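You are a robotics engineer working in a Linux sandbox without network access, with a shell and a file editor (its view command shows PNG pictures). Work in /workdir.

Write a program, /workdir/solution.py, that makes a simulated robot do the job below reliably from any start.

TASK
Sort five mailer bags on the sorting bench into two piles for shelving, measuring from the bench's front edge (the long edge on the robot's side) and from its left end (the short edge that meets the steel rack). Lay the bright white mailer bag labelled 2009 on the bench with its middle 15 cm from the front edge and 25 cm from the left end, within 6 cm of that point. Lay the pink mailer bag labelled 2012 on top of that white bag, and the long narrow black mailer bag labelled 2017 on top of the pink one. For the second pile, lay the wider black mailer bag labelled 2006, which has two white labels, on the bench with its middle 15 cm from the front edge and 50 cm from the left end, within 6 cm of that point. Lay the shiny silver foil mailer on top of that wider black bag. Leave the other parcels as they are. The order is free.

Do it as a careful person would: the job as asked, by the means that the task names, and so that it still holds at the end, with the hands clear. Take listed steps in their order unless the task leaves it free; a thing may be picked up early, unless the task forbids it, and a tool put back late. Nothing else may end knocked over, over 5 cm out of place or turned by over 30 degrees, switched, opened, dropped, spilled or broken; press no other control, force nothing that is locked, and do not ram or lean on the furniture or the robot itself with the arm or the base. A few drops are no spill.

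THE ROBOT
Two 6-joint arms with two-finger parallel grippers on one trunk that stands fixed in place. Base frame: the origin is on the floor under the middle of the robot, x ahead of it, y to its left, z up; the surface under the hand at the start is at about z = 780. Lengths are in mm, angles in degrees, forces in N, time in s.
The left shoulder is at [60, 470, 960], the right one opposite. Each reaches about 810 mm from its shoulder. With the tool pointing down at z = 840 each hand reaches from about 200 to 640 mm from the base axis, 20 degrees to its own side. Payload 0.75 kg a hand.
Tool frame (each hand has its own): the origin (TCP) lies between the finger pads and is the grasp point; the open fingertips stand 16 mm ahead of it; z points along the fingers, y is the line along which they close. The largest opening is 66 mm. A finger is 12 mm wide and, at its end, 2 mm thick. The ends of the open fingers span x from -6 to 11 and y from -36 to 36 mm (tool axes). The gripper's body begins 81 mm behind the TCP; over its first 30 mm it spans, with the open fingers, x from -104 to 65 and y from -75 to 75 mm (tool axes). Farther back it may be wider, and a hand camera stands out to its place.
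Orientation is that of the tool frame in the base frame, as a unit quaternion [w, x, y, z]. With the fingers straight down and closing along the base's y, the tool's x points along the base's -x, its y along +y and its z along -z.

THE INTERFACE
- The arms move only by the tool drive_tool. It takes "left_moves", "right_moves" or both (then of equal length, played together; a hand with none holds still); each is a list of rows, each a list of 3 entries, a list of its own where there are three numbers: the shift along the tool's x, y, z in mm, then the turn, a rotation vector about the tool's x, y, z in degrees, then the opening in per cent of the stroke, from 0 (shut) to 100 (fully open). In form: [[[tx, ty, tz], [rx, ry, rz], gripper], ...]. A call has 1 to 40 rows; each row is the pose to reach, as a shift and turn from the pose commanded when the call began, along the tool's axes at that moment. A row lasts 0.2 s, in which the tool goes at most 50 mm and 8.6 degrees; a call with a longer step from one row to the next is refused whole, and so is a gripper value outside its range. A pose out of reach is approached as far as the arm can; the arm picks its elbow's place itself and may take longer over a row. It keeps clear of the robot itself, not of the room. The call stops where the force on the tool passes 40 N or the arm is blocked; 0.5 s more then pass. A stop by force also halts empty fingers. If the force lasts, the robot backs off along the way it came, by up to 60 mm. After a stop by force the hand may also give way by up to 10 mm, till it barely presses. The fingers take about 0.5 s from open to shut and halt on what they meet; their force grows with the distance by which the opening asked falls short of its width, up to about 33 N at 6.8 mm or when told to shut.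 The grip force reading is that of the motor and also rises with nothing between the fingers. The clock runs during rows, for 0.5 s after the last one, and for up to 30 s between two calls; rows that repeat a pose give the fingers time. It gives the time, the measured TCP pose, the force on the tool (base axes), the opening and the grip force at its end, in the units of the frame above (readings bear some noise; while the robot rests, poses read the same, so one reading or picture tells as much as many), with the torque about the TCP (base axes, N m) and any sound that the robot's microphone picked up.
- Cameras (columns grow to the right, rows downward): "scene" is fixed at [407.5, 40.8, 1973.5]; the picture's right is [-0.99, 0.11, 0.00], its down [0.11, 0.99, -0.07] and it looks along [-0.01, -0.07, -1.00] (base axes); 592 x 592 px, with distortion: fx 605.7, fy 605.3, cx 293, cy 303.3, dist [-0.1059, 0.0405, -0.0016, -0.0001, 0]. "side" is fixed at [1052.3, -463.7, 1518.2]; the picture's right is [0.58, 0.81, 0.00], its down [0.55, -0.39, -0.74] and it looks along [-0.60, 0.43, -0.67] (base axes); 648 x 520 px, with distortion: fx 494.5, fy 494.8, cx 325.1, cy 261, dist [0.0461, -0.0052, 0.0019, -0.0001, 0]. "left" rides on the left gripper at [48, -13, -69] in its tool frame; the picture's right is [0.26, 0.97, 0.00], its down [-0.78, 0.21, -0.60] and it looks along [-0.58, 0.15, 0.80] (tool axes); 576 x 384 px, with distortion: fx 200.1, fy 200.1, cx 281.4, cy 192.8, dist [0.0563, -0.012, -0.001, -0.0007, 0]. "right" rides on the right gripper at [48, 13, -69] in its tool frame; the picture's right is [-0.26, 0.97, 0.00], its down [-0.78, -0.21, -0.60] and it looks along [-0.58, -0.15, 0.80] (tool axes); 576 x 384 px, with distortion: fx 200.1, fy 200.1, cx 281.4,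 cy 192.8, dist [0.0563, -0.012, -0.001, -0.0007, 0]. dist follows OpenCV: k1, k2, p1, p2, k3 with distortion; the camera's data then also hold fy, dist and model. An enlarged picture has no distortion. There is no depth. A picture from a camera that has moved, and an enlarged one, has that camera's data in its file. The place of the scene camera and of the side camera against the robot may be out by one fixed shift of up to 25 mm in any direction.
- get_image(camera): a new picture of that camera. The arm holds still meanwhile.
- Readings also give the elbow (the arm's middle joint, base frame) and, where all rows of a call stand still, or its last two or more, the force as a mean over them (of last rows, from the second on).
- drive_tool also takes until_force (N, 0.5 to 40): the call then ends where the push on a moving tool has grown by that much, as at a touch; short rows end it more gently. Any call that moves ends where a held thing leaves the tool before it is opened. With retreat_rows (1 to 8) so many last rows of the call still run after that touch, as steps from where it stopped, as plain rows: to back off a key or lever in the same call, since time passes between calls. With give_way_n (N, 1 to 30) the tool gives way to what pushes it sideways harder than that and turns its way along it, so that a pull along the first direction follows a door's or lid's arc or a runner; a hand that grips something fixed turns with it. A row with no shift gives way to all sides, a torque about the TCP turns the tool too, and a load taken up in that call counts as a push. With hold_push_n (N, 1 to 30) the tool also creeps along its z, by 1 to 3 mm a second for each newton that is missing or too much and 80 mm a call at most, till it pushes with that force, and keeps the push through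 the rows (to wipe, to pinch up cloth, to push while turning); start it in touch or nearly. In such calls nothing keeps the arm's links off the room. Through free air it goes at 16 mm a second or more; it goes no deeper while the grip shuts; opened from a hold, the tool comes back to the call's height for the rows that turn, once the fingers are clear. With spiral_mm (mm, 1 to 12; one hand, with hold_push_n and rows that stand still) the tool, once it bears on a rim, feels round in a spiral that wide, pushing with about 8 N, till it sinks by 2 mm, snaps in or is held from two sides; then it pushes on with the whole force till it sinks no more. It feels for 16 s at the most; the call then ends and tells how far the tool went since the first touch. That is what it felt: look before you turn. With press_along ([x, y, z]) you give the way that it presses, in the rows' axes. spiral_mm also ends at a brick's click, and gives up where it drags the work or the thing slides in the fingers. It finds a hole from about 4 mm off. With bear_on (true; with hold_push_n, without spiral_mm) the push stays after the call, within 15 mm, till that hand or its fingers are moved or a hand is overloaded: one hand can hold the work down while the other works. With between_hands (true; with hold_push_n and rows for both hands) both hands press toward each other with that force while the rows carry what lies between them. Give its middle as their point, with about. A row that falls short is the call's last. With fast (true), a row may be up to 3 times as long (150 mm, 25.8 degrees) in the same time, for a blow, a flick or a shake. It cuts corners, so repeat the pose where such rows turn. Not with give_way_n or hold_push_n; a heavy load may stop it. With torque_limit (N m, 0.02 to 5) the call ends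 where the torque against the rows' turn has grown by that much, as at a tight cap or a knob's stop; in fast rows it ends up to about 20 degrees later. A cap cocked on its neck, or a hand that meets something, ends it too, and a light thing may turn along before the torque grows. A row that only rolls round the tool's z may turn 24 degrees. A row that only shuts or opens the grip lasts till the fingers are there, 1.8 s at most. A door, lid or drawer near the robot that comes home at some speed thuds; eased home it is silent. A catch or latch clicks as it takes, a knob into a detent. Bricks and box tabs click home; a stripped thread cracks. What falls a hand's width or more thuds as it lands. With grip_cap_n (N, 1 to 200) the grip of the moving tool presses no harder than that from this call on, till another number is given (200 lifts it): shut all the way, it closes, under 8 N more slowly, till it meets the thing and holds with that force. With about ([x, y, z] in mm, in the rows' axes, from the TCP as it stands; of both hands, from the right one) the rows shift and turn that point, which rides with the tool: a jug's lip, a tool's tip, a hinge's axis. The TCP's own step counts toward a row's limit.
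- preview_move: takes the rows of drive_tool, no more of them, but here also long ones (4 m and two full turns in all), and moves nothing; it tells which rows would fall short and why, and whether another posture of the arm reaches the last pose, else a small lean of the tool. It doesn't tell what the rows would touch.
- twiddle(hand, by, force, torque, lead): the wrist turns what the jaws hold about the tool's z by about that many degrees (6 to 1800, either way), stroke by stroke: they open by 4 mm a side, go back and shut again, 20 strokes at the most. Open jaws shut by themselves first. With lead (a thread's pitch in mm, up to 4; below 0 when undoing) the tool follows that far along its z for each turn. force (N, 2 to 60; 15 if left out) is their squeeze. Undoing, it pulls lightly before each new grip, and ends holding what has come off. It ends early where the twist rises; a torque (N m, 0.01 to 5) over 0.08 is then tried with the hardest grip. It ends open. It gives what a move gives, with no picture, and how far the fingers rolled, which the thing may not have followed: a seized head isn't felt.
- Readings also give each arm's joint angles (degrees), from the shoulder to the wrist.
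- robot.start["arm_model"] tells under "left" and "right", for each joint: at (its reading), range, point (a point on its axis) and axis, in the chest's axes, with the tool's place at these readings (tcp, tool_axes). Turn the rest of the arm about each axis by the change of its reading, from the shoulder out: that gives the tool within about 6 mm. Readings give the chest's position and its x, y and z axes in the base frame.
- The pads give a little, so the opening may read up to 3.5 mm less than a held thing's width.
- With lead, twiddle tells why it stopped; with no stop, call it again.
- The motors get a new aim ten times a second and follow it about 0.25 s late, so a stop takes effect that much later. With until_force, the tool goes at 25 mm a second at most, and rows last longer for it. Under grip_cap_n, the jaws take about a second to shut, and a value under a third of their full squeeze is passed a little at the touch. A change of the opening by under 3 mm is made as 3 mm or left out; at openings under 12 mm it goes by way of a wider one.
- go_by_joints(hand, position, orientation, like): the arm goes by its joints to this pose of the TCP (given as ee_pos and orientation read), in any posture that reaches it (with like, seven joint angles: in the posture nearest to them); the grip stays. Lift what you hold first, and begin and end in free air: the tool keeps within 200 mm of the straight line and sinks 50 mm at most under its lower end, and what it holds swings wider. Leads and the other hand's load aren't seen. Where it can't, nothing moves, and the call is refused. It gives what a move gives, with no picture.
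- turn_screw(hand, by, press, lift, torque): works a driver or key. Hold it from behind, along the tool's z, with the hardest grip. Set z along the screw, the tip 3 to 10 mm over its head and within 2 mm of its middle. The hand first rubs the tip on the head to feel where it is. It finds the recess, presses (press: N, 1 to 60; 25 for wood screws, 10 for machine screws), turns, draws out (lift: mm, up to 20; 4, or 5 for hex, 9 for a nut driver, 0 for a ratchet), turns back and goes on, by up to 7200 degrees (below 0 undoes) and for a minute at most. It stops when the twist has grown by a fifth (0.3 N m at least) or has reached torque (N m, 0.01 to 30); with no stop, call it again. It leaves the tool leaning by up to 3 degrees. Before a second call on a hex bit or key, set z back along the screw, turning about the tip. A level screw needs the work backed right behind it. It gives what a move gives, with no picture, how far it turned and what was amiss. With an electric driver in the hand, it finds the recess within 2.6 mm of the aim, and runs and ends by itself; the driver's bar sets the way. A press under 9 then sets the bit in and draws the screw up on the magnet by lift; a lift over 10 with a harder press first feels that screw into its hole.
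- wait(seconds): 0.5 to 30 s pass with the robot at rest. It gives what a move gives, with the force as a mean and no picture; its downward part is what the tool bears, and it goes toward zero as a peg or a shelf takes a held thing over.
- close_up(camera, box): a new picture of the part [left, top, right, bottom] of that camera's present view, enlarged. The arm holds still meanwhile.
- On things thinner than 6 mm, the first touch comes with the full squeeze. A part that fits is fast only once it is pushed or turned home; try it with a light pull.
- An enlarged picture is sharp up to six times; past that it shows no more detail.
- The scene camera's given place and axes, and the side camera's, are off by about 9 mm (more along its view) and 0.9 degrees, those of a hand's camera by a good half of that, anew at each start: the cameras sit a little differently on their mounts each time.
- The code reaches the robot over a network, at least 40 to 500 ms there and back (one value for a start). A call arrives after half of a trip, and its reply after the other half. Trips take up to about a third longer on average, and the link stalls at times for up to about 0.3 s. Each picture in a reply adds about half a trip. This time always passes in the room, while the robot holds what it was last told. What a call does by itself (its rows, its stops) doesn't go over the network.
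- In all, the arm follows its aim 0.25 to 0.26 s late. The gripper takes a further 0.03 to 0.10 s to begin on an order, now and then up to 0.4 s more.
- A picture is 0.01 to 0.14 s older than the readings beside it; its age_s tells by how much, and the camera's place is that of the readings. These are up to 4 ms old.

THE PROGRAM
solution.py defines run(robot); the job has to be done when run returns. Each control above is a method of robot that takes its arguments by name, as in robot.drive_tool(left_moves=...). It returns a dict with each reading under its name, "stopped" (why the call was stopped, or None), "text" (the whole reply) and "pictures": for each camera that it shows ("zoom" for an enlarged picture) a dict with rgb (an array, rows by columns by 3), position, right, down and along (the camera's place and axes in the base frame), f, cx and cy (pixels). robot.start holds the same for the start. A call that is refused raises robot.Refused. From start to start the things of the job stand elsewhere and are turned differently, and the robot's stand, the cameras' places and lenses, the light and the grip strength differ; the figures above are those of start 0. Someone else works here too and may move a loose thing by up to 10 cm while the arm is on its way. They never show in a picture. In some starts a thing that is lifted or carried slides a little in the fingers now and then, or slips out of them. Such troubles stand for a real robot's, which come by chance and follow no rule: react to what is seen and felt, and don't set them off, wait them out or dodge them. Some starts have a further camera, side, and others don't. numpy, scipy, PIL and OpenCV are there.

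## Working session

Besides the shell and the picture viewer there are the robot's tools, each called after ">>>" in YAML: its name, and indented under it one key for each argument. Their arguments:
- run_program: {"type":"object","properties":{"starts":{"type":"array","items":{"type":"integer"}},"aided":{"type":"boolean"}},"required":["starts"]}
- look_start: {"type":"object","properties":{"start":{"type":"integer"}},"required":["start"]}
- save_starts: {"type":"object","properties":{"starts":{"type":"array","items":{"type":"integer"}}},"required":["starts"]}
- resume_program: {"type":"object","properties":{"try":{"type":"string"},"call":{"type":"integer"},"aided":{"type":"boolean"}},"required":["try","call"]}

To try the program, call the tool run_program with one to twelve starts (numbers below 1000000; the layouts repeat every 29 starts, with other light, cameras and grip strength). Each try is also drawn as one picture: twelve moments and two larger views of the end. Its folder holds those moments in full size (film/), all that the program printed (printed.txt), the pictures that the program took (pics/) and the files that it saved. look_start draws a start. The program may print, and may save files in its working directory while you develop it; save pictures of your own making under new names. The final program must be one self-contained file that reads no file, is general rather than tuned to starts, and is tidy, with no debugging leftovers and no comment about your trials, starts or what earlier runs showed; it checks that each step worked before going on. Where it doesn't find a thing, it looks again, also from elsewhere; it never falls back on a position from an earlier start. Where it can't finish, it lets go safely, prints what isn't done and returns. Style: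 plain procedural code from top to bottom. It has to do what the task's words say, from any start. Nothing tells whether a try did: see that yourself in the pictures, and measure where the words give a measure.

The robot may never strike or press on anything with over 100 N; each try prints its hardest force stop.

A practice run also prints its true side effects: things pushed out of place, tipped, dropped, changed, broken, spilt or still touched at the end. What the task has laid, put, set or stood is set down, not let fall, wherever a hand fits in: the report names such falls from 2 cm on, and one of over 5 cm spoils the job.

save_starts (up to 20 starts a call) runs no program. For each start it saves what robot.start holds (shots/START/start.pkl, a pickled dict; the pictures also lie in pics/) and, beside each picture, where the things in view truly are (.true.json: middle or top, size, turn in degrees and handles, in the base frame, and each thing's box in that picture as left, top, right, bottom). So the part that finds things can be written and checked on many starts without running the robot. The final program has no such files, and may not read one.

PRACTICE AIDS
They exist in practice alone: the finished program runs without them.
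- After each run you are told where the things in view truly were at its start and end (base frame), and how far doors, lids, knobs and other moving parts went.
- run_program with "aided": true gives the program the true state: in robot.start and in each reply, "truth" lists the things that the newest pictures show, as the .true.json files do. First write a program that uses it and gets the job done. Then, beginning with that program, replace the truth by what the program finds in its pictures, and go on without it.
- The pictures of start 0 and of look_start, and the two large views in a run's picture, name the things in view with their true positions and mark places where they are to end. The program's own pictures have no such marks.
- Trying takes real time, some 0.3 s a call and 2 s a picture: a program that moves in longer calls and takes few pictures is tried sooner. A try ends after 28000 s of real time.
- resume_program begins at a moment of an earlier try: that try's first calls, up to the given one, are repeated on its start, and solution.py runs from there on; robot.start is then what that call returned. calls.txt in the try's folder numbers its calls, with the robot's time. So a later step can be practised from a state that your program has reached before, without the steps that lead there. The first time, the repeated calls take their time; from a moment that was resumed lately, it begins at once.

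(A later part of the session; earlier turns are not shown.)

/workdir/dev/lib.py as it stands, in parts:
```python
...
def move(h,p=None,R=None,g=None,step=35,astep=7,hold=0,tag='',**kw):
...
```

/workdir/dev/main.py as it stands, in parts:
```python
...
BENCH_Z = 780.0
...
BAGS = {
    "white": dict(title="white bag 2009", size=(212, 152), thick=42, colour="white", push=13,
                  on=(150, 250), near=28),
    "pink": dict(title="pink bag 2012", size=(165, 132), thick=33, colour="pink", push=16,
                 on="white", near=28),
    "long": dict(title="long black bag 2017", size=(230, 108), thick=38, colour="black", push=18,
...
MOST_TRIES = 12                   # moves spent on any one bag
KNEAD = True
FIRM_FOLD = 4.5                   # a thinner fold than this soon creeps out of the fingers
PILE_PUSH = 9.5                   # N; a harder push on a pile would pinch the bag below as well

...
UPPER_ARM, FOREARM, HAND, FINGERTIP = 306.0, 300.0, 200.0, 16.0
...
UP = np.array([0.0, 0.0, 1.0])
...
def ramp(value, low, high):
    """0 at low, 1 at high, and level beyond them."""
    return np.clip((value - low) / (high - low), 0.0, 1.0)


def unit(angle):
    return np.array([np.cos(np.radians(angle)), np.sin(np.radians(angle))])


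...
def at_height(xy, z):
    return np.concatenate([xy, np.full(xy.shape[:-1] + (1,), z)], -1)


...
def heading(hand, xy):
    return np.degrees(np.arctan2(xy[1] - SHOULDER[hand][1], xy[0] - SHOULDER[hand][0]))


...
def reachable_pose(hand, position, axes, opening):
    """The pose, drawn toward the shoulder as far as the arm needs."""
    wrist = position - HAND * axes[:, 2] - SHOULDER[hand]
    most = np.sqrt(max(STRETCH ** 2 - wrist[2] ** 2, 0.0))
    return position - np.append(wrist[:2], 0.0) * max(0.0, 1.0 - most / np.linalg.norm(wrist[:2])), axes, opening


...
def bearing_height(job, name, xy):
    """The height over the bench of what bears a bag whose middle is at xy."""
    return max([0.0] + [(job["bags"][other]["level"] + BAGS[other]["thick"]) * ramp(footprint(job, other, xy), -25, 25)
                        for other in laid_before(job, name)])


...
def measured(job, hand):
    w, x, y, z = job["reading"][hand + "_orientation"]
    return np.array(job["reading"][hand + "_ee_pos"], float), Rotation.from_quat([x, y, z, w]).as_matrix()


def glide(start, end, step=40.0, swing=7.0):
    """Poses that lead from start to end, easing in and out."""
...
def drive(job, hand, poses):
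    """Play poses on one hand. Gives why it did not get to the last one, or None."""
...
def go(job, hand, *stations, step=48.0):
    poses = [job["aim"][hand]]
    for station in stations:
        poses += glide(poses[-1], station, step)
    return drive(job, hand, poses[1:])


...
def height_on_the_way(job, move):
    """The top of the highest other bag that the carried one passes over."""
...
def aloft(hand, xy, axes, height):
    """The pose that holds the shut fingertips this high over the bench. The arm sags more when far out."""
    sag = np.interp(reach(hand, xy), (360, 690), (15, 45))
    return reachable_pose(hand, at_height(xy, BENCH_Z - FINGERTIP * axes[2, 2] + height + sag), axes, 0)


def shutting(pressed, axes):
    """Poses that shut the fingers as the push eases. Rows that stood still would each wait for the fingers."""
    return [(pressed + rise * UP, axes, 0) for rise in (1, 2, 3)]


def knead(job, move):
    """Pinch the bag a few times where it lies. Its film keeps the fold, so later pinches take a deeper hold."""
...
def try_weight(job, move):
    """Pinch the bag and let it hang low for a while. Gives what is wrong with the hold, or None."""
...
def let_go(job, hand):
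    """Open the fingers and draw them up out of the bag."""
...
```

```bash
cd /workdir; cat -n dev/main.py | sed -n 330,760p
```

```text
   330	    light = np.log(rgb.mean(-1) + 4)
   331	    middle = seen & (np.abs(GRID[..., 0] - 520) < 220) & (np.abs(GRID[..., 1]) < 280)
   332	    if not middle.any():
   333	        return None, None, 0.0
   334	    light -= np.percentile(light[middle], 60)
   335	
   336	    def best_edge(origin, inward, along, offsets, span):
   337	        points = origin + offsets[:, None, None] * inward + span[None, :, None] * along
   338	        within, beyond = sample(light, points + 4 * inward), sample(light, points - 4 * inward)
   339	        step = 0.7 * ramp(np.abs(within - beyond), 0, 0.25) + 0.3 * ramp(within - beyond, 0, 0.8)
   340	        like_bench = ramp(np.maximum(np.abs(sample(light, points + 15 * inward)), np.abs(within)), 0.6, 0.3)
   341	        shown = sample(seen, points) > 0.99
   342	        score = (step * like_bench * np.where(within > beyond, 1.0, 0.5) * shown).mean(1)
   343	        score = np.convolve(score / np.maximum(shown.mean(1), 0.5), np.hanning(7) / 3, "same")
   344	        return score.max(), offsets[score.argmax()]
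   345	
   346	    front_score, front, angle = max(
   347	        (*best_edge(np.zeros(2), unit(a), unit(a + 90), np.arange(100.0, 400), np.arange(-450.0, 300, 6)), a)
   348	        for a in np.arange(-12, 12.1, 0.5))
   349	    end_score, end = max(
   350	        best_edge(front * unit(angle), unit(angle + a - 90), unit(angle + a), np.arange(-650.0, -150),
   351	                  np.arange(10.0, BENCH_DEPTH - 40, 6)) for a in (-1.0, -0.5, 0.0, 0.5, 1.0))
   352	    return front * unit(angle) + end * unit(angle - 90), angle, min(front_score, end_score)
   353	
   354	
   355	def colours(job, camera):
   356	    """For each colour, how far each cell of the top view has it, judged against the bare bench."""
   357	    rgb, seen = top_view(camera, BENCH_Z + SEAM)
   358	    seen &= ~camera["hidden"]
   359	    logs = np.log(rgb + 4)
   360	    tone = np.dstack([logs.mean(-1), logs[..., 0] - logs[..., 1], logs[..., :2].mean(-1) - logs[..., 2]])
   361	    rough = np.sqrt(blur((tone[..., 0] - blur(tone[..., 0], 6)) ** 2, 8))
   362	    grain = np.sqrt(blur((tone[..., 0] - blur(tone[..., 0], 3)) ** 2, 4))
   363	    depth, across = on_bench(job, GRID)
   364	    bench = seen & (depth > 10) & (depth < BENCH_DEPTH - 30) & (across > 10)
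   365	
   366	    if bench.any():
   367	        # Take off the tone of the bare bench, which changes slowly across the picture.
   368	        plain = bench & (rough <= np.percentile(rough[bench], 45))
   369	        smooth = blur(tone, 4)
   370	        x, y = (GRID[..., 0] - 550) / 400, GRID[..., 1] / 600
   371	        terms = np.dstack([np.ones_like(x), x, y, x * x, x * y, y * y])
   372	        bare = np.median(smooth[plain], 0)
   373	        for tolerance in (0.3, 0.15, 0.1, 0.07):
   374	            error = np.abs(smooth - bare)
   375	            good = plain & (error[..., 0] < tolerance) & (error[..., 1:].max(-1) < 0.03)
   376	            rows = terms[good]
   377	            bare = terms @ np.linalg.solve(rows.T @ rows + np.diag([1e-6] + [20.0] * 5), rows.T @ smooth[good])
   378	        tone -= bare
   379	
   380	    light, red, yellow = blur(tone[..., 0], 2), blur(tone[..., 1], 3), blur(tone[..., 2], 3)
   381	    dusky = ramp(blur(tone[..., 0], 8), 0.02, -0.12)
   382	    tests = {
   383	        "black": ramp(light, -0.95, -1.35),
   384	        "card": np.maximum(ramp(yellow - red, 0.08, 0.16) * ramp(red, 0.12, 0.2), ramp(red, 0.5, 0.6)),
   385	        "pink": ramp(red, 0.10, 0.18),
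   386	        "foil": ramp(yellow, 0.035, 0.06) * np.maximum(dusky, ramp(yellow, 0.07, 0.1)) * ramp(rough, 0.03, 0.06),
   387	        "white": (ramp(yellow, 0.015, 0.035) * ramp(light, -0.45, -0.25)
   388	                  * np.maximum(ramp(light, 0.0, 0.1), ramp(rough, 0.015, 0.035))),
   389	        "label": ramp(light, 0.08, 0.16) * np.maximum(ramp(light, 0.15, 0.25), ramp(rough, 0.015, 0.035)),
   390	        "bench": ramp(light, -0.7, -0.4) * ramp(np.abs(yellow), 0.06, 0.04) * ramp(grain, 0.08, 0.04),
   391	        "other": 1.0,
   392	    }
   393	    rest, shares = seen.astype(np.float32), {}
   394	    for colour, test in tests.items():
   395	        shares[colour] = rest * test
   396	        rest = rest - shares[colour]
   397	    return shares
   398	
   399	
   400	def likeness(name, shares):
   401	    return sum(weight * shares[colour] for colour, weight in LOOKS[name].items())
   402	
   403	
   404	def outline_in_view(job, camera, name):
   405	    """How deep each cell of a top view lies within a bag as it is known."""
   406	    level = job["bags"][name]["level"]
   407	    return footprint(job, name, along_sight(camera, at_height(GRID, BENCH_Z + SEAM), BENCH_Z + SEAM + level))
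   408	
   409	
   410	def fit_bag(job, camera, shares, name):
   411	    """The outline that fits a bag best in the top view, or None if the picture does not bear it out."""
   412	    known = job["bags"].get(name)
   413	    level = known["level"] if known else 0.0
   414	    eye = camera["position"][2] - BENCH_Z - SEAM
   415	    size = np.array(BAGS[name]["size"]) * eye / (eye - level)
   416	    depth, across = on_bench(job, GRID)
   417	    beside = (depth < -5) | (across < -5)
   418	    visible = sum(shares.values())
   419	
   420	    # What other things account for says little about this bag.
   421	    explained = job["clutter"] * (1.0 if known else 0.0)
   422	    for other in laid_before(job, name):
   423	        explained = np.maximum(explained, likeness(other, shares) * (outline_in_view(job, camera, other) > -5))
   424	    support = likeness(name, shares)
   425	    support = np.where(beside, np.minimum(support, 0.0) - 0.2, np.minimum(support, support * (1.0 - 0.75 * explained)))
   426	    # Its own colour just outside the outline speaks against it, above all where nothing else has that colour.
   427	    spill = shares[BAGS[name]["colour"]] * ~beside * (5.0 if name == "pink" else 1.2)
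   428	
   429	    nearest = np.minimum(*[reach(hand, GRID) for hand in SHOULDER])
   430	    unlikely = ramp(nearest, 780, 880) + ramp(np.minimum(depth, across), 20, 0)
   431	    if known:
   432	        expected = along_sight(camera, at_height(known["at"], BENCH_Z + SEAM + level), BENCH_Z + SEAM)
   433	        away = np.linalg.norm(GRID - expected, axis=-1)
   434	        # Near where it was last seen, it may well lie under an arm or another bag.
   435	        support += 0.45 * (1.0 - visible) * ramp(outline_in_view(job, camera, name), -130, -90)
   436	    else:
   437	        away = np.full(GRID.shape[:2], np.inf)
   438	        # Of two like things, the one within easy reach is the one to be sorted.
   439	        unlikely += 0.3 * ramp(nearest, 680, 780)
   440	    if name == "wide":
   441	        # Its two labels tell it from other dark things.
   442	        labels = match(shares["white"] + shares["label"], 0, (130, 130))
   443	        unlikely += 0.6 * ramp(labels, 0.2, 0.05) * ramp(away, 60, 150)
   444	    moved = 0.06 * ramp(away, 0, 60) + 0.15 * ramp(away, 60, 400)
   445	
   446	    def attempt(angle):
   447	        score = blur(match(support, angle, size) - match(spill, angle, size, 22.0), 4) - unlikely
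   448	        cell = np.unravel_index((score - moved).argmax(), score.shape)
   449	        turned = 0.03 * ramp(abs(fold(angle - known["angle"])), 0, 30) if known else 0.0
   450	        return score[cell] - moved[cell] - turned, angle, cell, score[cell]
   451	
   452	    coarse = max(attempt(angle) for angle in range(-90, 90, 12))[1]
   453	    _, angle, cell, score = max(attempt(coarse + change) for change in (-8, -4, 0, 4, 8))
   454	    outline = inside(GRID, GRID[cell], angle, size)
   455	    shown = visible[outline > 0].mean()
   456	    # A bag is taken to be somewhere else only if some of it shows there.
   457	    if score < (0.27 if away[cell] < 160 else 0.42) or (away[cell] > 45 and shown < 0.15):
   458	        return None
   459	
   460	    # A crumpled bag does not fill its outline, so in full view its middle is halfway between its sides.
   461	    middle, own = GRID[cell], GRID[(support > 0.5) & (outline > -9)]
   462	    if shown > 0.9 and len(own) > 300:
   463	        sides = np.array([unit(angle), unit(angle + 90)])
   464	        middle = np.percentile(own @ sides.T, (4, 96), axis=0).mean(0) @ sides
   465	    return dict(middle=middle, angle=float(angle), shown=float(shown), outline=outline)
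   466	
   467	
   468	def survey(job, camera, names):
   469	    """The bags' places, with those of the named ones as this picture shows them, and the named ones it lacks."""
   470	    shares, fits = colours(job, camera), {}
   471	    for name in reversed(job["order"]):
   472	        if name in names:
   473	            fits[name] = fit_bag(job, camera, shares, name)
   474	            outline = fits[name] and fits[name]["outline"]
   475	        else:
   476	            outline = outline_in_view(job, camera, name) if name in job["bags"] else None
   477	        if outline is not None:
   478	            shares = {colour: share * ramp(outline, -2, -6) for colour, share in shares.items()}
   479	
   480	    # From the bottom up: the higher a bag lies, the nearer it is to the camera than the top view has it.
   481	    new = dict(job, bags=dict(job["bags"]))
   482	    for name in filter(fits.get, job["order"]):
   483	        seen_at = at_height(fits[name]["middle"], BENCH_Z + SEAM)
   484	        level = job["bags"][name]["level"] if name in job["bags"] else 0.0
   485	        for _ in range(4):
   486	            level = bearing_height(new, name, along_sight(camera, seen_at, BENCH_Z + SEAM + level))
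   487	        new["bags"][name] = dict(at=along_sight(camera, seen_at, BENCH_Z + SEAM + level), level=level,
   488	                                 angle=fits[name]["angle"], shown=fits[name]["shown"])
   489	    return new["bags"], [name for name in names if not fits[name]]
   490	
   491	
   492	def spare_picture(job, name, trusted):
   493	    """A picture from another camera, shifted so that it agrees with the scene camera about the trusted bags."""
   494	    camera = take_picture(job, name)
   495	    if trusted:
   496	        bags, lacking = survey(job, camera, trusted)
   497	        errors = [job["bags"][bag]["at"] - bags[bag]["at"] for bag in trusted
   498	                  if bag not in lacking and bags[bag]["shown"] > 0.6]
   499	        if errors:
   500	            camera["position"] += np.append(np.median(errors, 0), 0.0)
   501	    return camera
   502	
   503	
   504	def locate_bench(job):
   505	    """Find the bench's edges, also from elsewhere if the scene camera shows them poorly. True if found."""
   506	    clearest = 0.2
   507	    for name in ["scene"] + spare_cameras(job):
   508	        corner, angle, clearness = find_bench(spare_picture(job, name, [] if name == "scene" else list(job["bags"])))
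   509	        if clearness > clearest:
   510	            job["corner"], job["angle"], clearest = corner, angle, clearness
   511	        if clearest > 0.3:
   512	            break
   513	    return "corner" in job
   514	
   515	
   516	def locate_bags(job):
   517	    """Bring the bags' places up to date, from elsewhere for those that the scene camera does not show."""
   518	    scene = take_picture(job, "scene")
   519	    job["bags"], lacking = survey(job, scene, list(BAGS))
   520	    # A bag under another one stays where it was last seen.
   521	    lacking = [name for name in lacking if name not in job["bags"] or not lying_on(job, name)]
   522	    for name in spare_cameras(job):
   523	        if lacking:
   524	            camera = spare_picture(job, name, [bag for bag in job["bags"] if bag not in lacking])
   525	            job["bags"], lacking = survey(job, camera, lacking)
   526	    for name in lacking:
   527	        job["bags"].pop(name, None)
   528	
   529	    job["clutter"] = blur(1.0 - colours(job, scene)["bench"], 6) > 0.6
   530	    for name in job["bags"]:
   531	        job["clutter"] &= outline_in_view(job, scene, name) < -12
   532	
   533	
   534	# ---------------------------------------------------------------- camera to hand
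   535	
   536	def fingertip_offset(job, hand, spot):
   537	    """Show the fingers to the scene camera, open and shut. Gives their place as read less their place as seen."""
   538	    axes = tool_axes(job["angle"], 58.0)
   539	    position = at_height(spot, BENCH_Z + 110.0)
   540	    above = reachable_pose(hand, position + 90 * UP, tool_axes(job["angle"], 30.0), 100)
   541	    if go(job, hand, above, (position, axes, 100), step=40.0):
   542	        return None
   543	    scene = job["robot"].start["pictures"]["scene"]
   544	    corners = project(scene, position + np.array([[x, y, 0.0] for x in (-90, 90) for y in (-90, 90)]))
   545	    height, width = scene["rgb"].shape[:2]
   546	    box = np.clip([*corners.min(0), *corners.max(0)], 0, [width, height] * 2).astype(int).tolist()
   547	    if min(box[2] - box[0], box[3] - box[1]) < 30:
   548	        return None
   549	    views = []
   550	    for opening in (100, 0):
   551	        if drive(job, hand, [(position, axes, opening)] * 3):
   552	            return None
   553	        views.append(job["robot"].close_up(camera="scene", box=box)["pictures"]["zoom"])
   554	    position, axes = measured(job, hand)
   555	    tip = position + FINGERTIP * axes[:, 2]
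   556	
   557	    # The shut fingers are what has turned dark; their tips are its foremost point.
   558	    grid = tip[:2] + np.stack(np.meshgrid(*[np.arange(-80.0, 80.0)] * 2, indexing="ij"), -1)
   559	    (spread, seen), (shut, _) = [top_view(view, tip[2], grid) for view in views]
   560	    darker = cv2.GaussianBlur(np.log(spread.mean(-1) + 4) - np.log(shut.mean(-1) + 4), (0, 0), 0.8) > 0.35
   561	    count, labels, stats, _ = cv2.connectedComponentsWithStats((darker & seen).astype(np.uint8))
   562	    if count < 2 or stats[1:, cv2.CC_STAT_AREA].max() < 150:
   563	        return None
   564	    fingers = grid[labels == 1 + stats[1:, cv2.CC_STAT_AREA].argmax()]
   565	    forward = tip[:2] - along_sight(scene, tip - 30 * axes[:, 2], tip[2])
   566	    ahead = fingers @ forward / np.linalg.norm(forward)
   567	    offset = tip[:2] - fingers[ahead > ahead.max() - 4].mean(0)
   568	    return offset if np.linalg.norm(offset) < 70 else None
   569	
   570	
   571	def calibrate(job):
   572	    """Correct the scene camera's place by where it sees the fingertips over bare bench."""
   573	    depth, across = on_bench(job, GRID)
   574	    taken = job["clutter"] | (depth < 0) | (across < 0)
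   575	    for name in job["bags"]:
   576	        taken |= footprint(job, name) > 0
   577	    room = cv2.distanceTransform((~taken).astype(np.uint8), cv2.DIST_L2, 3) * CELL
   578	    offsets = []
   579	    for hand in SHOULDER:
   580	        aside = np.abs(GRID[..., 1] - SHOULDER[hand][1])
   581	        merit = np.minimum(room, 110) - np.abs(GRID[..., 0] - 430) * 0.3 - np.abs(aside - 400) * 0.3
   582	        merit[(depth > RACK_DEPTH) | (reach(hand, GRID) > EASY_REACH)] = -np.inf
   583	        offset = fingertip_offset(job, hand, GRID[np.unravel_index(merit.argmax(), merit.shape)])
   584	        park(job, hand)
   585	        if offset is not None:
   586	            offsets.append(offset)
   587	    if offsets:
   588	        job["shift"] = np.append(np.mean(offsets, 0), 0.0)
   589	        for bag in job["bags"].values():
   590	            bag["at"] = bag["at"] + job["shift"][:2]
   591	
   592	
   593	# ---------------------------------------------------------------- moving a bag
   594	
   595	def lean_for_laying(hand, place, yaw, lean):
   596	    """A lean with which a hand can lay a bag at place, if possible the one it has. None if out of reach."""
   597	    for end_lean in (min(lean, 33), 0, 18, 33):
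   598	        axes = tool_axes(yaw, end_lean)
   599	        if all(comfortable(hand, place + z * UP, axes) for z in (25, 90)):
   600	            return end_lean
   601	    return None
   602	
   603	
   604	def plan_move(job, hand, name, goal, angle, level):
   605	    """How a hand takes a bag to goal: pinch point, yaw, lean and the turn on the way. None if out of reach."""
   606	    bag, size = job["bags"][name], BAGS[name]["size"]
   607	    facing = heading(hand, bag["at"])
   608	    wish = fold(angle - bag["angle"])
   609	    # Best are upright fingers that close across the bag's width, and a bag that ends in line with its base.
   610	    options = []
   611	    for lean in range(0, 49, 3):
   612	        for yaw in facing + np.arange(-90, 91, 10):
   613	            for spin in {wish, wish - 180 * np.sign(wish), 0.7 * wish, 0.4 * wish, 0.0}:
   614	                twist = abs(yaw + spin - heading(hand, goal))
   615	                cost = (lean + 1.5 * max(0, lean - 33) + 0.17 * size[0] / size[1] * abs(fold(yaw - bag["angle"]))
   616	                        + 0.4 * abs(fold(wish - spin)) + 0.05 * abs(spin) + 0.04 * twist + 0.08 * abs(yaw - facing))
   617	                if twist < 130:
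   618	                    options.append((cost, lean, yaw, spin))
   619	
   620	    # The soft arm draws in a little as it lets go, less so on a pile that yields.
   621	    draw_in = 10 * ramp(level, 75, 30) * unit(heading(hand, goal))
   622	    best, least = None, np.inf
   623	    for cost, lean, yaw, spin in sorted(options):
   624	        if cost >= least:
   625	            break
   626	        axes = tool_axes(yaw, lean)
   627	        for pull in (0, 12, 25, 40, 55, 75, 95):
   628	            pinch = bag["at"] - pull * unit(facing)
   629	            depth, across = on_bench(job, pinch + (BODY @ axes.T)[:, :2])
   630	            if depth.max() > RACK_DEPTH:
   631	                pinch = pinch + max(0.0, 18.0 - across.min()) * unit(job["angle"] - 90)
   632	            if footprint(job, name, pinch) < 15 or not comfortable(
   633	                    hand, at_height(pinch, BENCH_Z + bag["level"] + 15), axes):
   634	                continue
   635	            place = goal + turn("z", spin)[:2, :2] @ (pinch - bag["at"]) + draw_in
   636	            end_lean = lean_for_laying(hand, at_height(place, BENCH_Z + level), yaw + spin, lean)
   637	            if end_lean is not None:
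   638	                cost += 0.7 * np.linalg.norm(pinch - bag["at"]) + (0 if end_lean == min(lean, 33) else 50)
   639	                if cost < least:
   640	                    least, best = cost, dict(hand=hand, name=name, goal=goal, level=level, pinch=pinch, place=place,
   641	                                             yaw=yaw, lean=lean, spin=spin, axes=axes,
   642	                                             end_axes=tool_axes(yaw + spin, end_lean))
   643	                break
   644	    return best
   645	
   646	
   647	def height_on_the_way(job, move):
   648	    """The top of the highest other bag that the carried one passes over."""
   649	    bag, highest = job["bags"][move["name"]], 0.0
   650	    for other in set(job["bags"]) - {move["name"]}:
   651	        outline = GRID[footprint(job, other) > 8][::5]
   652	        for part in np.linspace(0, 1, 9):
   653	            middle, angle = bag["at"] + (move["goal"] - bag["at"]) * part, bag["angle"] + move["spin"] * part
   654	            if (inside(outline, middle, angle, BAGS[move["name"]]["size"]) > 0).any():
   655	                highest = max(highest, job["bags"][other]["level"] + BAGS[other]["thick"])
   656	    return highest
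   657	
   658	
   659	def press_on_bag(job, move):
   660	    """Press the open fingers into the bag. True if they are there, and the bag still is."""
   661	    hand, name, pinch = move["hand"], move["name"], move["pinch"]
   662	    bag, axes = job["bags"][name], move["axes"]
   663	    tips_on_bench = BENCH_Z - FINGERTIP * axes[2, 2]
   664	    highest = max(other["level"] for other in job["bags"].values())
   665	    above = reachable_pose(hand, at_height(pinch, tips_on_bench + highest + 85), axes, 100)
   666	    if go(job, hand, gate(job, hand, pinch, tool_axes(move["yaw"], move["lean"] / 2), 100), above, step=36.0):
   667	        return False
   668	
   669	    # The arm is softer far out, so it is aimed deeper there. It then goes on
   670	    # till it meets the push, which on a pile grows with each new try.
   671	    push = np.interp(bag["level"], (0, 25), (BAGS[name]["push"], PILE_PUSH + np.clip(job["tries"][name] - 3, 0, 4)))
   672	    bottom = tips_on_bench + np.interp(reach(hand, pinch), (330, 560), (6, 1))
   673	    z = bottom + 0.85 * bag["level"]
   674	    for _ in range(5):
   675	        if go(job, hand, (at_height(pinch, z), axes, 100), step=22.0):
   676	            if measured(job, hand)[0][2] > z + 25:
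   677	                return False
   678	            break
   679	        deeper = min(2.5 * (push - job["reading"][hand + "_contact_force"][2]), z - bottom + 12)
   680	        if deeper < 3:
   681	            break
   682	        z -= deeper
   683	
   684	    # Someone may have moved the bag meanwhile. The arm hides much of it, so one doubt in a row is enough.
   685	    bags, lacking = survey(job, take_picture(job, "scene"), [name])
   686	    job["doubted"] = not job["doubted"] and (bool(lacking) or np.linalg.norm(bags[name]["at"] - bag["at"]) > 35)
   687	    return not job["doubted"]
   688	
   689	
   690	def aloft(hand, xy, axes, height):
   691	    """The pose that holds the shut fingertips this high over the bench. The arm sags more when far out."""
   692	    sag = np.interp(reach(hand, xy), (360, 690), (15, 45))
   693	    return reachable_pose(hand, at_height(xy, BENCH_Z - FINGERTIP * axes[2, 2] + height + sag), axes, 0)
   694	
   695	
   696	def shutting(pressed, axes):
   697	    """Poses that shut the fingers as the push eases. Rows that stood still would each wait for the fingers."""
   698	    return [(pressed + rise * UP, axes, 0) for rise in (1, 2, 3)]
   699	
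   700	
   701	def knead(job, move):
   702	    """Pinch the bag a few times where it lies. Its film keeps the fold, so later pinches take a deeper hold."""
   703	    hand, axes, pressed = move["hand"], move["axes"], job["aim"][move["hand"]][0]
   704	    squeeze = shutting(pressed, axes) + [(pressed + rise * UP, axes, 0) for rise in (10, 20, 25, 26, 25, 20, 14)]
   705	    again = [(pressed + rise * UP, axes, opening) for rise, opening in
   706	             ((18, 60), (20, 60), (22, 60), (35, 100), (45, 100), (35, 100), (15, 100), (4, 100), (2, 100))]
   707	    drive(job, hand, squeeze + again + squeeze + again + squeeze)
   708	
   709	
   710	def try_weight(job, move):
   711	    """Pinch the bag and let it hang low for a while. Gives what is wrong with the hold, or None."""
   712	    hand, axes = move["hand"], move["axes"]
   713	    raised = aloft(hand, move["pinch"], axes, 85)
   714	    poses = shutting(job["aim"][hand][0], axes)
   715	    poses += glide(poses[-1], raised)
   716	    for _ in range(3):
   717	        trouble = drive(job, hand, poses)
   718	        if trouble or job["reading"][hand + "_opening"] < FIRM_FOLD:
   719	            return trouble or "thin fold"
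   720	        poses = [(raised[0] + rise * UP, axes, 0) for rise in (15, 0, 15, 0)]
   721	    return None
   722	
   723	
   724	def carry_bag(job, move):
   725	    """Pinch the bag, carry it and lower it. Notes where it should now be, and whether it was set down."""
   726	    hand, name, axes, end_axes = move["hand"], move["name"], move["axes"], move["end_axes"]
   727	    bag = job["bags"][name]
   728	    tips_on_bench = BENCH_Z - FINGERTIP * axes[2, 2]
   729	    # The bag stays just over what bears it, unless its drooping ends have to clear something higher.
   730	    over = height_on_the_way(job, move)
   731	    climbs = over > bag["level"] + 10
   732	    height = over + 25 + 0.22 * BAGS[name]["size"][0] if climbs else bag["level"] + (35 if over else 22)
   733	    lifted, arrived = aloft(hand, move["pinch"], axes, height), aloft(hand, move["place"], end_axes, height)
   734	    lowered = (at_height(move["place"], tips_on_bench + move["level"] + 6), end_axes, 0)
   735	
   736	    if climbs and name == "long" and bag["level"] < 15 and job["tries"][name] <= MOST_TRIES - 3:
   737	        if KNEAD and name not in job["kneaded"]:
   738	            job["kneaded"].add(name)
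   739	            return knead(job, move)
   740	        trouble, poses = try_weight(job, move), [job["aim"][hand]]
   741	    else:
   742	        trouble, poses = None, shutting(job["aim"][hand][0], axes)
   743	    # The rest is one call, since the film creeps out of the fingers with time.
   744	    poses += glide(poses[-1], lifted) + glide(lifted, arrived) + glide(arrived, lowered, 30.0)
   745	    # Once the bag is down, the aim comes back up just enough to take the arm's push off it.
   746	    poses += [(lowered[0] + rise * UP, end_axes, 0) for rise in (0, 9, 18)]
   747	    trouble = trouble or drive(job, hand, poses)
   748	
   749	    position, axes = measured(job, hand)
   750	    job["order"] = [other for other in job["order"] if other != name] + [name]
   751	    if trouble and np.linalg.norm(position - lowered[0]) > 20:
   752	        level = bearing_height(job, name, position[:2])
   753	        job["bags"][name] = dict(bag, at=position[:2], level=level)
   754	        job["set_down"].discard(name)
   755	        if "left the tool" not in trouble:
   756	            down = at_height(position[:2], min(position[2], tips_on_bench + level + 6))
   757	            go(job, hand, (down, axes, 0), (down + 18 * UP, axes, 0), step=25.0)
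   758	        return
   759	    job["bags"][name] = dict(bag, at=move["goal"], level=move["level"], angle=bag["angle"] + move["spin"])
   760	    # Pinched film can read as no opening at all; after a long move the next picture tells if it came along.
```

```bash
cd /workdir; cat -n dev/main.py | sed -n 760,1000p; cat dev/wrap.py; cat dev/mk2.sh; cat dev/var1.py
```

```text
   760	    # Pinched film can read as no opening at all; after a long move the next picture tells if it came along.
   761	    if trouble or job["reading"][hand + "_opening"] > 0.1 or np.linalg.norm(move["goal"] - bag["at"]) > 80:
   762	        job["set_down"].add(name)
   763	
   764	
   765	def let_go(job, hand):
   766	    """Open the fingers and draw them up out of the bag."""
   767	    position, axes, opening = job["aim"][hand]
   768	    away = (UP - axes[:, 2]) / 2
   769	    for rise, opening in RELEASE if opening == 0 else RELEASE[-1:]:
   770	        pose = reachable_pose(hand, position + rise * away, axes, opening) if rise else (position, axes, opening)
   771	        if go(job, hand, pose, step=25.0):
   772	            go(job, hand, pose, step=25.0)
   773	
   774	
   775	# ---------------------------------------------------------------- what to do next
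   776	
   777	def belong_under(name):
   778	    base = BAGS[name]["on"]
   779	    return belong_under(base) + [base] if base in BAGS else []
   780	
   781	
   782	def destination(job, name):
   783	    """Where a bag is to lie: its middle, its angle and the height of what bears it."""
   784	    base = BAGS[name]["on"]
   785	    if base in BAGS:
   786	        below = job["bags"][base]
   787	        return below["at"], below["angle"], below["level"] + BAGS[base]["thick"]
   788	    square = job["angle"] + 90 * np.round((job["bags"][name]["angle"] - job["angle"]) / 90)
   789	    return job["corner"] + base[0] * unit(job["angle"]) + base[1] * unit(job["angle"] - 90), square, 0.0
   790	
   791	
   792	def in_place(job, name):
   793	    """Whether a bag has been set down where it belongs, on the right things and on nothing else."""
   794	    if name not in job["set_down"] or any(other not in job["bags"] for other in belong_under(name) + [name]):
   795	        return False
   796	    beneath = [other for other in laid_before(job, name) if name in lying_on(job, other)]
   797	    if beneath != belong_under(name):
   798	        return False
   799	    # A bag that bears another, or has often been moved, is not taken up again for a small error.
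   800	    tolerance = BAGS[name]["near"] + (12 if lying_on(job, name) or job["tries"][name] >= 4 else 0)
   801	    return np.linalg.norm(job["bags"][name]["at"] - destination(job, name)[0]) < tolerance
   802	
   803	
   804	def free_spot(job, name, hand, next_hand, waiting):
   805	    """A bare place on the bench for a bag that hand brings and next_hand fetches, out of the waiting bag's way."""
   806	    bag = job["bags"][name]
   807	    depth, across = on_bench(job, GRID)
   808	    taken = job["clutter"] | (depth < 0) | (across < np.where(depth > RACK_DEPTH, 100, 30))
   809	    for other in job["bags"]:
   810	        if other != name:
   811	            taken |= footprint(job, other) > -8
   812	    if waiting != name:
   813	        taken |= inside(GRID, *destination(job, waiting)[:2], BAGS[waiting]["size"]) > 0
   814	    near, far = np.sort([reach(hand, GRID), reach(next_hand, GRID)], 0)
   815	    effort = (0.1 * np.linalg.norm(GRID - bag["at"], axis=-1) + np.maximum(near - 590, 0) + np.maximum(far - 590, 0)
   816	              + 5 * np.maximum(far - 690, 0) + 5 * np.maximum(300 - near, 0))
   817	    options = []
   818	    for angle in (bag["angle"], job["angle"], job["angle"] + 90):
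   819	        cost = effort + 3000 * match(taken, angle, np.array(BAGS[name]["size"]) + 20.0)
   820	        cell = np.unravel_index(cost.argmin(), cost.shape)
   821	        options.append((cost[cell] + 0.5 * abs(fold(angle - bag["angle"])), angle, cell))
   822	    _, angle, cell = min(options)
   823	    return GRID[cell], angle, 0.0
   824	
   825	
   826	def next_move(job, wanted):
   827	    """The move that brings this bag nearer to its place, or clears the way for it. None if no hand can."""
   828	    goal, angle, level = destination(job, wanted)
   829	    in_the_way = lying_on(job, wanted) + [other for other in job["bags"] if other not in belong_under(wanted) + [wanted]
   830	                                          and overlap(job, wanted, goal, angle, other) > 600]
   831	    name = max(in_the_way, key=job["order"].index, default=wanted)
   832	    while lying_on(job, name):
   833	        name = lying_on(job, name)[-1]
   834	    bag = job["bags"][name]
   835	    fetcher = layer = min(SHOULDER, key=lambda hand: reach(hand, bag["at"]))
   836	
   837	    move = None
   838	    if not in_the_way:
   839	        layer = min(SHOULDER, key=lambda hand: (reach(hand, goal) > EASY_REACH,
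   840	                                                max(reach(hand, bag["at"]), reach(hand, goal))))
   841	        if reach(layer, bag["at"]) < FAR_REACH:
   842	            move = plan_move(job, layer, name, goal, angle, level)
   843	    # Failing that, the nearer hand puts it where the other can take it, or at least draws it closer.
   844	    move = move or plan_move(job, fetcher, name, *free_spot(job, name, fetcher, layer, wanted))
   845	    if not move and reach(fetcher, bag["at"]) > EASY_REACH:
   846	        move = plan_move(job, fetcher, name, bag["at"] - 90 * unit(heading(fetcher, bag["at"])), bag["angle"], 0.0)
   847	    return move
   848	
   849	
   850	def next_bag(job):
   851	    """The first bag that is not in place and can be laid now, or None."""
   852	    for name in BAGS:
   853	        if (name in job["bags"] and job["tries"][name] < MOST_TRIES and not in_place(job, name)
   854	                and all(in_place(job, other) for other in belong_under(name))):
   855	            return name
   856	    return None
   857	
   858	
   859	def run(robot):
   860	    job = dict(robot=robot, reading=robot.start, aim={}, shift=np.zeros(3), doubted=False,
   861	               bags={}, clutter=np.zeros(GRID.shape[:2], bool),
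   862	               order=list(BAGS),          # a bag can lie only on those before it
   863	               set_down=set(), kneaded=set(), tries=dict.fromkeys(BAGS, 0))
   864	    for hand in SHOULDER:
   865	        job["aim"][hand] = (*measured(job, hand), 100)
   866	    for hand in SHOULDER:
   867	        park(job, hand)
   868	
   869	    if not locate_bench(job):
   870	        print("Not done: the bench's edges were not found, so no bag was moved.")
   871	        return
   872	    locate_bags(job)
   873	    calibrate(job)
   874	    locate_bench(job)
   875	    locate_bags(job)
   876	
   877	    while name := next_bag(job):
   878	        job["tries"][name] += 1
   879	        move = next_move(job, name)
   880	        if move:
   881	            if press_on_bag(job, move):
   882	                carry_bag(job, move)
   883	            let_go(job, move["hand"])
   884	            park(job, move["hand"])
   885	        locate_bags(job)
   886	
   887	    undone = [BAGS[name]["title"] + (" is not in place" if name in job["bags"] else " was not found")
   888	              for name in BAGS if not in_place(job, name)]
   889	    print("Not done: " + "; ".join(undone) + "." if undone else "Both piles are laid.")


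# ======== dev wrapper ========
import json as _json, time as _time
_NAMES={(174,230):'white',(160,187):'pink',(235,117):'long',(176,217):'wide',(200,120):'foil'}
_D=dict(pos={},tt={},moves=[],job=None)
def _log(**k):
    open('log.jsonl','a').write(_json.dumps(k,default=lambda o:sorted(o) if isinstance(o,set) else np.round(np.asarray(o,float),2).tolist())+'\n')
def _track(r):
    if 'truth' not in r: return
    from scipy.optimize import linear_sum_assignment as lsa
    ts=[t for t in r['truth'] if 'mailer' in t['name']]
    for t in r['truth']:
        if 'bench' in t['name'] and 'top' in t: _D['c0']=np.array([t['top'][0]-130,t['top'][1]+850])
    rest=[]; got=set()
    for t in ts:
        n=_NAMES.get(tuple(int(v) for v in t['size'][:2])) if 'size' in t else None
        if n: _D['pos'][n]=np.array(t['centre'],float); _D['tt'][n]=t; got.add(n)
        elif 'size' not in t: rest.append(t)
    names=[n for n in BAGS if n not in got and n in _D['pos']]
    if rest and names:
        C=np.array([[np.linalg.norm(np.array(t['centre'])-_D['pos'][n])*0.01*(0.1 if n==_D.get('cur') else 1)+(1000 if ('foil' in t['name'])!=(n=='foil') else 0) for t in rest] for n in names])
        if len(rest)==len(names):
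            for n,t in zip(names,rest): _D['pos'][n]=np.array(t['centre'],float); _D['tt'][n]=t
        else:
            for i,j in zip(*lsa(C)):
                if C[i,j]<900: _D['pos'][names[i]]=np.array(rest[j]['centre'],float); _D['tt'][names[i]]=rest[j]
class _Spy:
    def __init__(s,r): s.r=r; s.start=r.start; s.Refused=r.Refused; s.n=0
    def __getattr__(s,k):
        f=getattr(s.r,k)
        def g(**kw):
            s.n+=1
            try: o=f(**kw)
            except s.Refused as e:
                _log(ev='refused',n=s.n,k=k,why=str(e)); _D['moves'].append('REF'); raise
            _track(o); _D['t']=o.get('time',_D.get('t'))
            if k=='drive_tool':
                h='left' if 'left_moves' in kw else 'right'; rows=kw[h+'_moves']
                _log(ev='drive',n=s.n,t=o['time'],h=h,rows=len(rows),g=rows[-1][2],p=o[h+'_ee_pos'],F=o[h+'_contact_force'],op=o[h+'_opening'],j=o[h+'_joint angles'],stop=o['stopped'],
                     bag=_D['tt'].get(_D.get('cur')),text=[l for l in o['text'].split('\n') if not l.startswith(('left_','right_','chest','time'))][:6])
            if k=='get_image' and _D.get('spoil'): _D['spoil'](kw['camera'],o['pictures'][kw['camera']],s.n)
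            return o
        return g
_take=take_picture
def take_picture(job,name):
    c=_take(job,name); c['name']=name; _D['npic']=_D.get('npic',0)+1; c['k']=_D['npic']; return c
_survey=survey
def survey(job,camera,names):
    _D['job']=job; b,d=_survey(job,camera,names)
    _log(ev='survey',n=job['robot'].n,t=_D.get('t'),cam=camera['name'],k=camera['k'],campos=camera['position'],args=[names if len(names)<5 else None],doubt=d,before=job['bags'],bags=b,order=job['order'],corner=job['corner'],angle=job['angle'],shift=job['shift'],true=_D['pos'],c0=_D.get('c0'),
         aim={h:[job['reading'][h+'_ee_pos'],job['reading'][h+'_orientation'],job['reading'][h+'_elbow']] for h in SHOULDER})
    return b,d
_fb=find_bench
def find_bench(camera):
    o=_fb(camera); _log(ev='bench',cam=camera['name'],corner=o[0],angle=o[1],q=o[2],c0=_D.get('c0')); return o
_press=press_on_bag
def press_on_bag(job,move):
    _D['cur']=move['name']; _log(ev='plan',hand=move['hand'],name=move['name'],goal=move['goal'],level=move['level'],plan=move)
    ok=_press(job,move); _D['moves'].append(move['name'][:2]+move['hand'][0].upper()+('' if ok else '?')); return ok
_drive=drive
def drive(job,hand,poses):
    t=_drive(job,hand,poses)
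    if t: _log(ev='trouble',why=t); _D['moves'].append('!' if 'left the tool' in t else 'F' if 'force' in t else t[:12])
    return t
_lg=let_go
def let_go(job,hand):
    _lg(job,hand); _log(ev='moved')
_fo=fingertip_offset
def fingertip_offset(job,hand,spot):
    o=_fo(job,hand,spot); _log(ev='cal',hand=hand,spot=spot,offset=o)
    if o is None: _D['moves'].append('nocal')
    return o
_run=run
def run(robot):
    _track(robot.start); t0=_time.time()
    _run(_Spy(robot))
    o=' '.join(_D['moves'])+f" | real {_time.time()-t0:.0f}"
    if 'c0' in _D and len(_D['pos'])==5:
        P=_D['pos']; c0=_D['c0']
        for n,b in BAGS.items():
            g=P[b['on']][:2] if b['on'] in BAGS else c0+[b['on'][0],-b['on'][1]]
            o+=f" {n[:2]} {np.linalg.norm(P[n][:2]-g):.0f}/z{P[n][2]-780:.0f}"
    print(o)
#!/bin/bash
cat /workdir/dev/main.py /workdir/dev/wrap.py "$@" > /workdir/solution.py

_run0=_run
_nb=next_bag
def next_bag(job):
    n=_nb(job); return n if n in ('white','pink','long') else None
def _run(robot):
    global KNEAD
    KNEAD=bool(int(round(robot.start['left_ee_pos'][0]*10))%2)
    _D['moves'].append(f'V{KNEAD}'); _log(ev='variant',v=int(KNEAD))
    _run0(robot)
```

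```bash
cd /workdir; cp dev/main.py dev/main_033.py; python3 - <<'E'
s=open('dev/main.py').read()
a=s.index('def knead(job, move):'); b=s.index('def let_go(job, hand):')
new='''def try_weight(job, move, lifted):
    """Pinch the bag and let it hang low for a while before lifting it. Gives what is wrong with the hold, or None."""
    hand, axes = move["hand"], move["axes"]
    shut = shutting(job["aim"][hand][0], axes)
    low = aloft(hand, move["pinch"], axes, 85)
    bobbing = [(low[0] + rise * UP, axes, 0) for rise in (15, 0, 15, 0)]
    # Film keeps its fold, so each new pinch holds better, and less is asked of it.
    firm = FIRM_FOLD * ramp(job["put_back"], MOST_TRIES + 1, 2)
    for poses in (shut + glide(shut[-1], low), bobbing, glide(low, lifted)):
        trouble = drive(job, hand, poses)
        if trouble or job["reading"][hand + "_opening"] < firm:
            return trouble or "thin fold"
    return None


def lower_early(job, move, trouble):
    """Set the bag down short of its goal: where it came from if the fold was thin, else where the hand is."""
    hand, name = move["hand"], move["name"]
    position, axes = measured(job, hand)
    xy = position[:2]
    if trouble == "thin fold":
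        xy = move["pinch"] + DRAW_IN * unit(heading(hand, move["pinch"]))
        job["put_back"] += 1
        job["tries"][name] -= 1
    level = bearing_height(job, name, xy)
    job["bags"][name] = dict(job["bags"][name], at=xy, level=level)
    job["set_down"].discard(name)
    if "left the tool" not in trouble:
        z = min(position[2], BENCH_Z - FINGERTIP * axes[2, 2] + level + 6)
        go(job, hand, *[reachable_pose(hand, at_height(xy, z + rise), axes, 0) for rise in (0, 18)], step=25.0)


def carry_bag(job, move):
    """Pinch the bag, carry it and lower it. Notes where it should now be, and whether it was set down."""
    hand, name, axes, end_axes = move["hand"], move["name"], move["axes"], move["end_axes"]
    bag = job["bags"][name]
    # The bag stays just over what bears it, unless its drooping ends have to clear something higher.
    over = height_on_the_way(job, move)
    climbs = over > bag["level"] + 10
    height = over + 25 + 0.22 * BAGS[name]["size"][0] if climbs else bag["level"] + (35 if over else 22)
    lifted, arrived = aloft(hand, move["pinch"], axes, height), aloft(hand, move["place"], end_axes, height)
    lowered = (at_height(move["place"], BENCH_Z - FINGERTIP * axes[2, 2] + move["level"] + 6), end_axes, 0)

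    if move["level"] - bag["level"] > HIGH_PILE and job["put_back"] < MOST_TRIES:
        trouble, poses = try_weight(job, move, lifted), []
    else:
        trouble, poses = None, shutting(job["aim"][hand][0], axes)
        poses += glide(poses[-1], lifted)
    # The rest is one call, since the film creeps out of the fingers with time.
    poses += glide(lifted, arrived) + glide(arrived, lowered, 30.0)
    # Once the bag is down, the aim comes back up just enough to take the arm's push off it.
    poses += [(lowered[0] + rise * UP, end_axes, 0) for rise in (0, 9, 18)]
    trouble = trouble or drive(job, hand, poses)

    job["order"] = [other for other in job["order"] if other != name] + [name]
    if trouble and np.linalg.norm(measured(job, hand)[0] - lowered[0]) > 20:
        lower_early(job, move, trouble)
        return
    job["bags"][name] = dict(bag, at=move["goal"], level=move["level"], angle=bag["angle"] + move["spin"])
    # Pinched film can read as no opening at all; after a long move the next picture tells if it came along.
    if trouble or job["reading"][hand + "_opening"] > 0.1 or np.linalg.norm(move["goal"] - bag["at"]) > 80:
        job["set_down"].add(name)


'''
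s=s[:a]+new+s[b:]
s=s.replace('''KNEAD = True
FIRM_FOLD = 4.5                   # a thinner fold than this soon creeps out of the fingers
''','''HIGH_PILE = 55.0                  # a bag goes up on a higher pile only once its hold has been tried
FIRM_FOLD = 6.5                   # a thinner fold than this may creep out of the fingers
DRAW_IN = 10.0                    # the soft arm draws in by this much as it lets go on the bench
''')
s=s.replace('''    # The soft arm draws in a little as it lets go, less so on a pile that yields.
    draw_in = 10 * ramp(level, 75, 30) * unit(heading(hand, goal))''','''    # On a pile that yields, the arm draws in less.
    draw_in = DRAW_IN * ramp(level, 75, 30) * unit(heading(hand, goal))''')
s=s.replace('set_down=set(), kneaded=set(), tries','set_down=set(), put_back=0, tries')
open('dev/main.py','w').write(s)
E
grep -n "KNEAD\|knead" dev/main.py; awk 'length>120' dev/main.py; python3 -c "import ast;ast.parse(open('dev/main.py').read())"; ls runs | tail -15; cat dev/mv.py; cat dev/dr.py | head -60
```

```text
032_start1028
032_start1029
032_start1031
033_start1012
033_start1013
033_start1015
033_start1018
033_start1021
033_start1022
033_start1025
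033_start1026
033_start1027
033_start1028
033_start1029
033_start1031
import sys,json,glob,re,numpy as np
R=lambda v:','.join(f'{x:.0f}' for x in v)
fold=lambda a:(a+90)%180-90
only=sys.argv[2].split(',') if len(sys.argv)>2 and sys.argv[2] else None
mx=int(sys.argv[3]) if len(sys.argv)>3 else 99
for d in sorted(glob.glob(sys.argv[1])):
    E=[json.loads(l) for l in open(d+'/log.jsonl')]; k=0; print(d)
    for i,e in enumerate(E):
        if e['ev']=='survey' and not (e['args'] and e['args'][0]): S=e
        if e['ev']=='plan' and e['plan']:
            k+=1
            if k>mx or (only and e['name'] not in only): continue
            j=next((m for m in range(i,len(E)) if E[m]['ev']=='moved'),len(E)); D=[x for x in E[i:j] if x['ev']=='drive']; p=e['plan']
            nx=next((x for x in E[j:] if x['ev']=='survey'),None)
            b=S['bags'][e['name']]; t0=np.array(S['true'].get(e['name'],[0,0,0]))
            o=f"  {e['name']:5s}{e['hand'][0].upper()} lv{b['level']:.0f}>{e['level']:.0f} ln{p['lean']:2d} rel{fold(p['yaw']-b['angle']):4.0f} sp{p['spin']:4.0f} "
            c=[m for m,x in enumerate(D) if x['g']==0]
            if c:
                P=D[c[0]-1]; C=D[c[-1]]
                o+=f"press z{P['p'][2]-780:3.0f} F{P['F'][2]:3.0f}{'!' if P['stop'] else ' '} "+(f"off {R(np.array(P['p'][:2])-P['bag']['centre'][:2]):8s} mv{np.linalg.norm(np.array(P['bag']['centre'][:2])-t0[:2]):3.0f} " if P['bag'] else '')+f"| dt{C['t']-P['t']:.1f} op{C['op']:4.1f} z{C['p'][2]-780:3.0f} F{C['F'][2]:3.0f} "
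                if C['stop']: o+=f"STOP {re.search(r'row (\d+)',C['stop']).group(1)}/{C['rows']} {'slip' if 'held' in C['stop'] else 'force'} "
                if C['bag']: o+=f"bag {R(np.array(C['bag']['centre'])-C['p'])} "
            else: o+='no pinch '
            if nx and e['name'] in nx['true']: t=nx['true'][e['name']]; o+=f"| end {R(np.array(t[:2])-e['goal'])} z{t[2]-780:.0f}"
            print(o)
# how each first laying on a pile went: push on the bag below, error, turn
import sys,json,glob,numpy as np
fold=lambda a:(a+90)%180-90
below={'pink':'white','long':'pink','foil':'wide'}; T={k:[] for k in below}
for pat in sys.argv[1].split(','):
  for d in sorted(glob.glob('/workdir/runs/'+pat)):
    try: E=[json.loads(l) for l in open(d+'/log.jsonl')]
    except FileNotFoundError: continue
    for i,e in enumerate(E):
        if e['ev']=='survey' and not (e['args'] and e['args'][0]): S=e
        if e['ev']=='plan' and e['plan'] and e['name'] in below and e['level']>20 and S['bags'][e['name']]['level']<10:
            n=e['name']; j=next((m for m in range(i,len(E)) if E[m]['ev']=='moved'),len(E)); D=[x for x in E[i:j] if x['ev']=='drive' and x['g']==0]
            nx=next((x for x in E[j:] if x['ev']=='survey'),None)
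            if not D or not nx or n not in nx['true']: continue
            b=below[n]; tr=nx['true']; p=e['plan']; way=np.array(p['place'])-p['pinch']; L=np.linalg.norm(way); way/=L
            mv=np.array(tr[b][:2])-S['true'][b][:2]; err=np.array(tr[n][:2])-e['goal']
            T[n].append((d[-13:],bool(D[-1]['stop']),np.linalg.norm(mv),mv@way,np.linalg.norm(err),err@way,tr[n][2]-780,D[-1]['op'],L,D[0]['rows'],abs(fold(nx['bags'][n]['angle']-nx['bags'][b]['angle'])) if n in nx['bags'] and b in nx['bags'] else np.nan))
for n,r in T.items():
    ok=np.array([x[2:] for x in r if not x[1]])
    if not len(ok): continue
    q=lambda c:'/'.join(f'{v:.0f}' for v in np.nanpercentile(ok[:,c],(10,50,90,100)))
    print(f"{n} n{len(r)} slips {sum(x[1] for x in r)} below moved {q(0)} along {q(1)} err {q(2)} along {q(3)} z {q(4)} thin {(ok[:,5]<3).mean():.2f} way {q(6)} rows {q(7)} turn {q(8)}")
    if len(sys.argv)>2:
        for x in r:
            if x[1] or x[2]>12 or x[4]>22: print('   ',x[0],x[1],np.round(x[2:],0))
```

```bash
cd /workdir; ls runs | grep 1027; for d in runs/*1027; do tail -2 $d/printed.txt | cut -c1-300; done; python3 dev/mv.py 'runs/028_*1027' | cut -c1-200; python3 dev/mv.py 'runs/029_*1027' | cut -c1-200
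```

```text
027_start1027
030_start1027
031_start1027
032_start1027
033_start1027
Both piles are laid.
fell short nocal fell short fell short whL piL loR loL loL ! loL ! wiR foR | real 896 wh 10/z16 pi 60/z36 lo 50/z65 wi 2/z15 fo 25/z49
.!.!.....!...... | real 1667
......!..... | real 970
Both piles are laid.
V2,45 fell short nocal fell short fell short whL? whL piL loR loL wiR foR | real 784 wh 2/z16 pi 8/z53 lo 20/z80 wi 5/z16 fo 11/z52
Not done: wide black bag 2006 is not in place; foil mailer is not in place.
VFalse whL piL ! piL loR? loR loL loL ! loL | real 801 wh 4/z16 pi 6/z55 lo 7/z84 wi 201/z23 fo 222/z19
```

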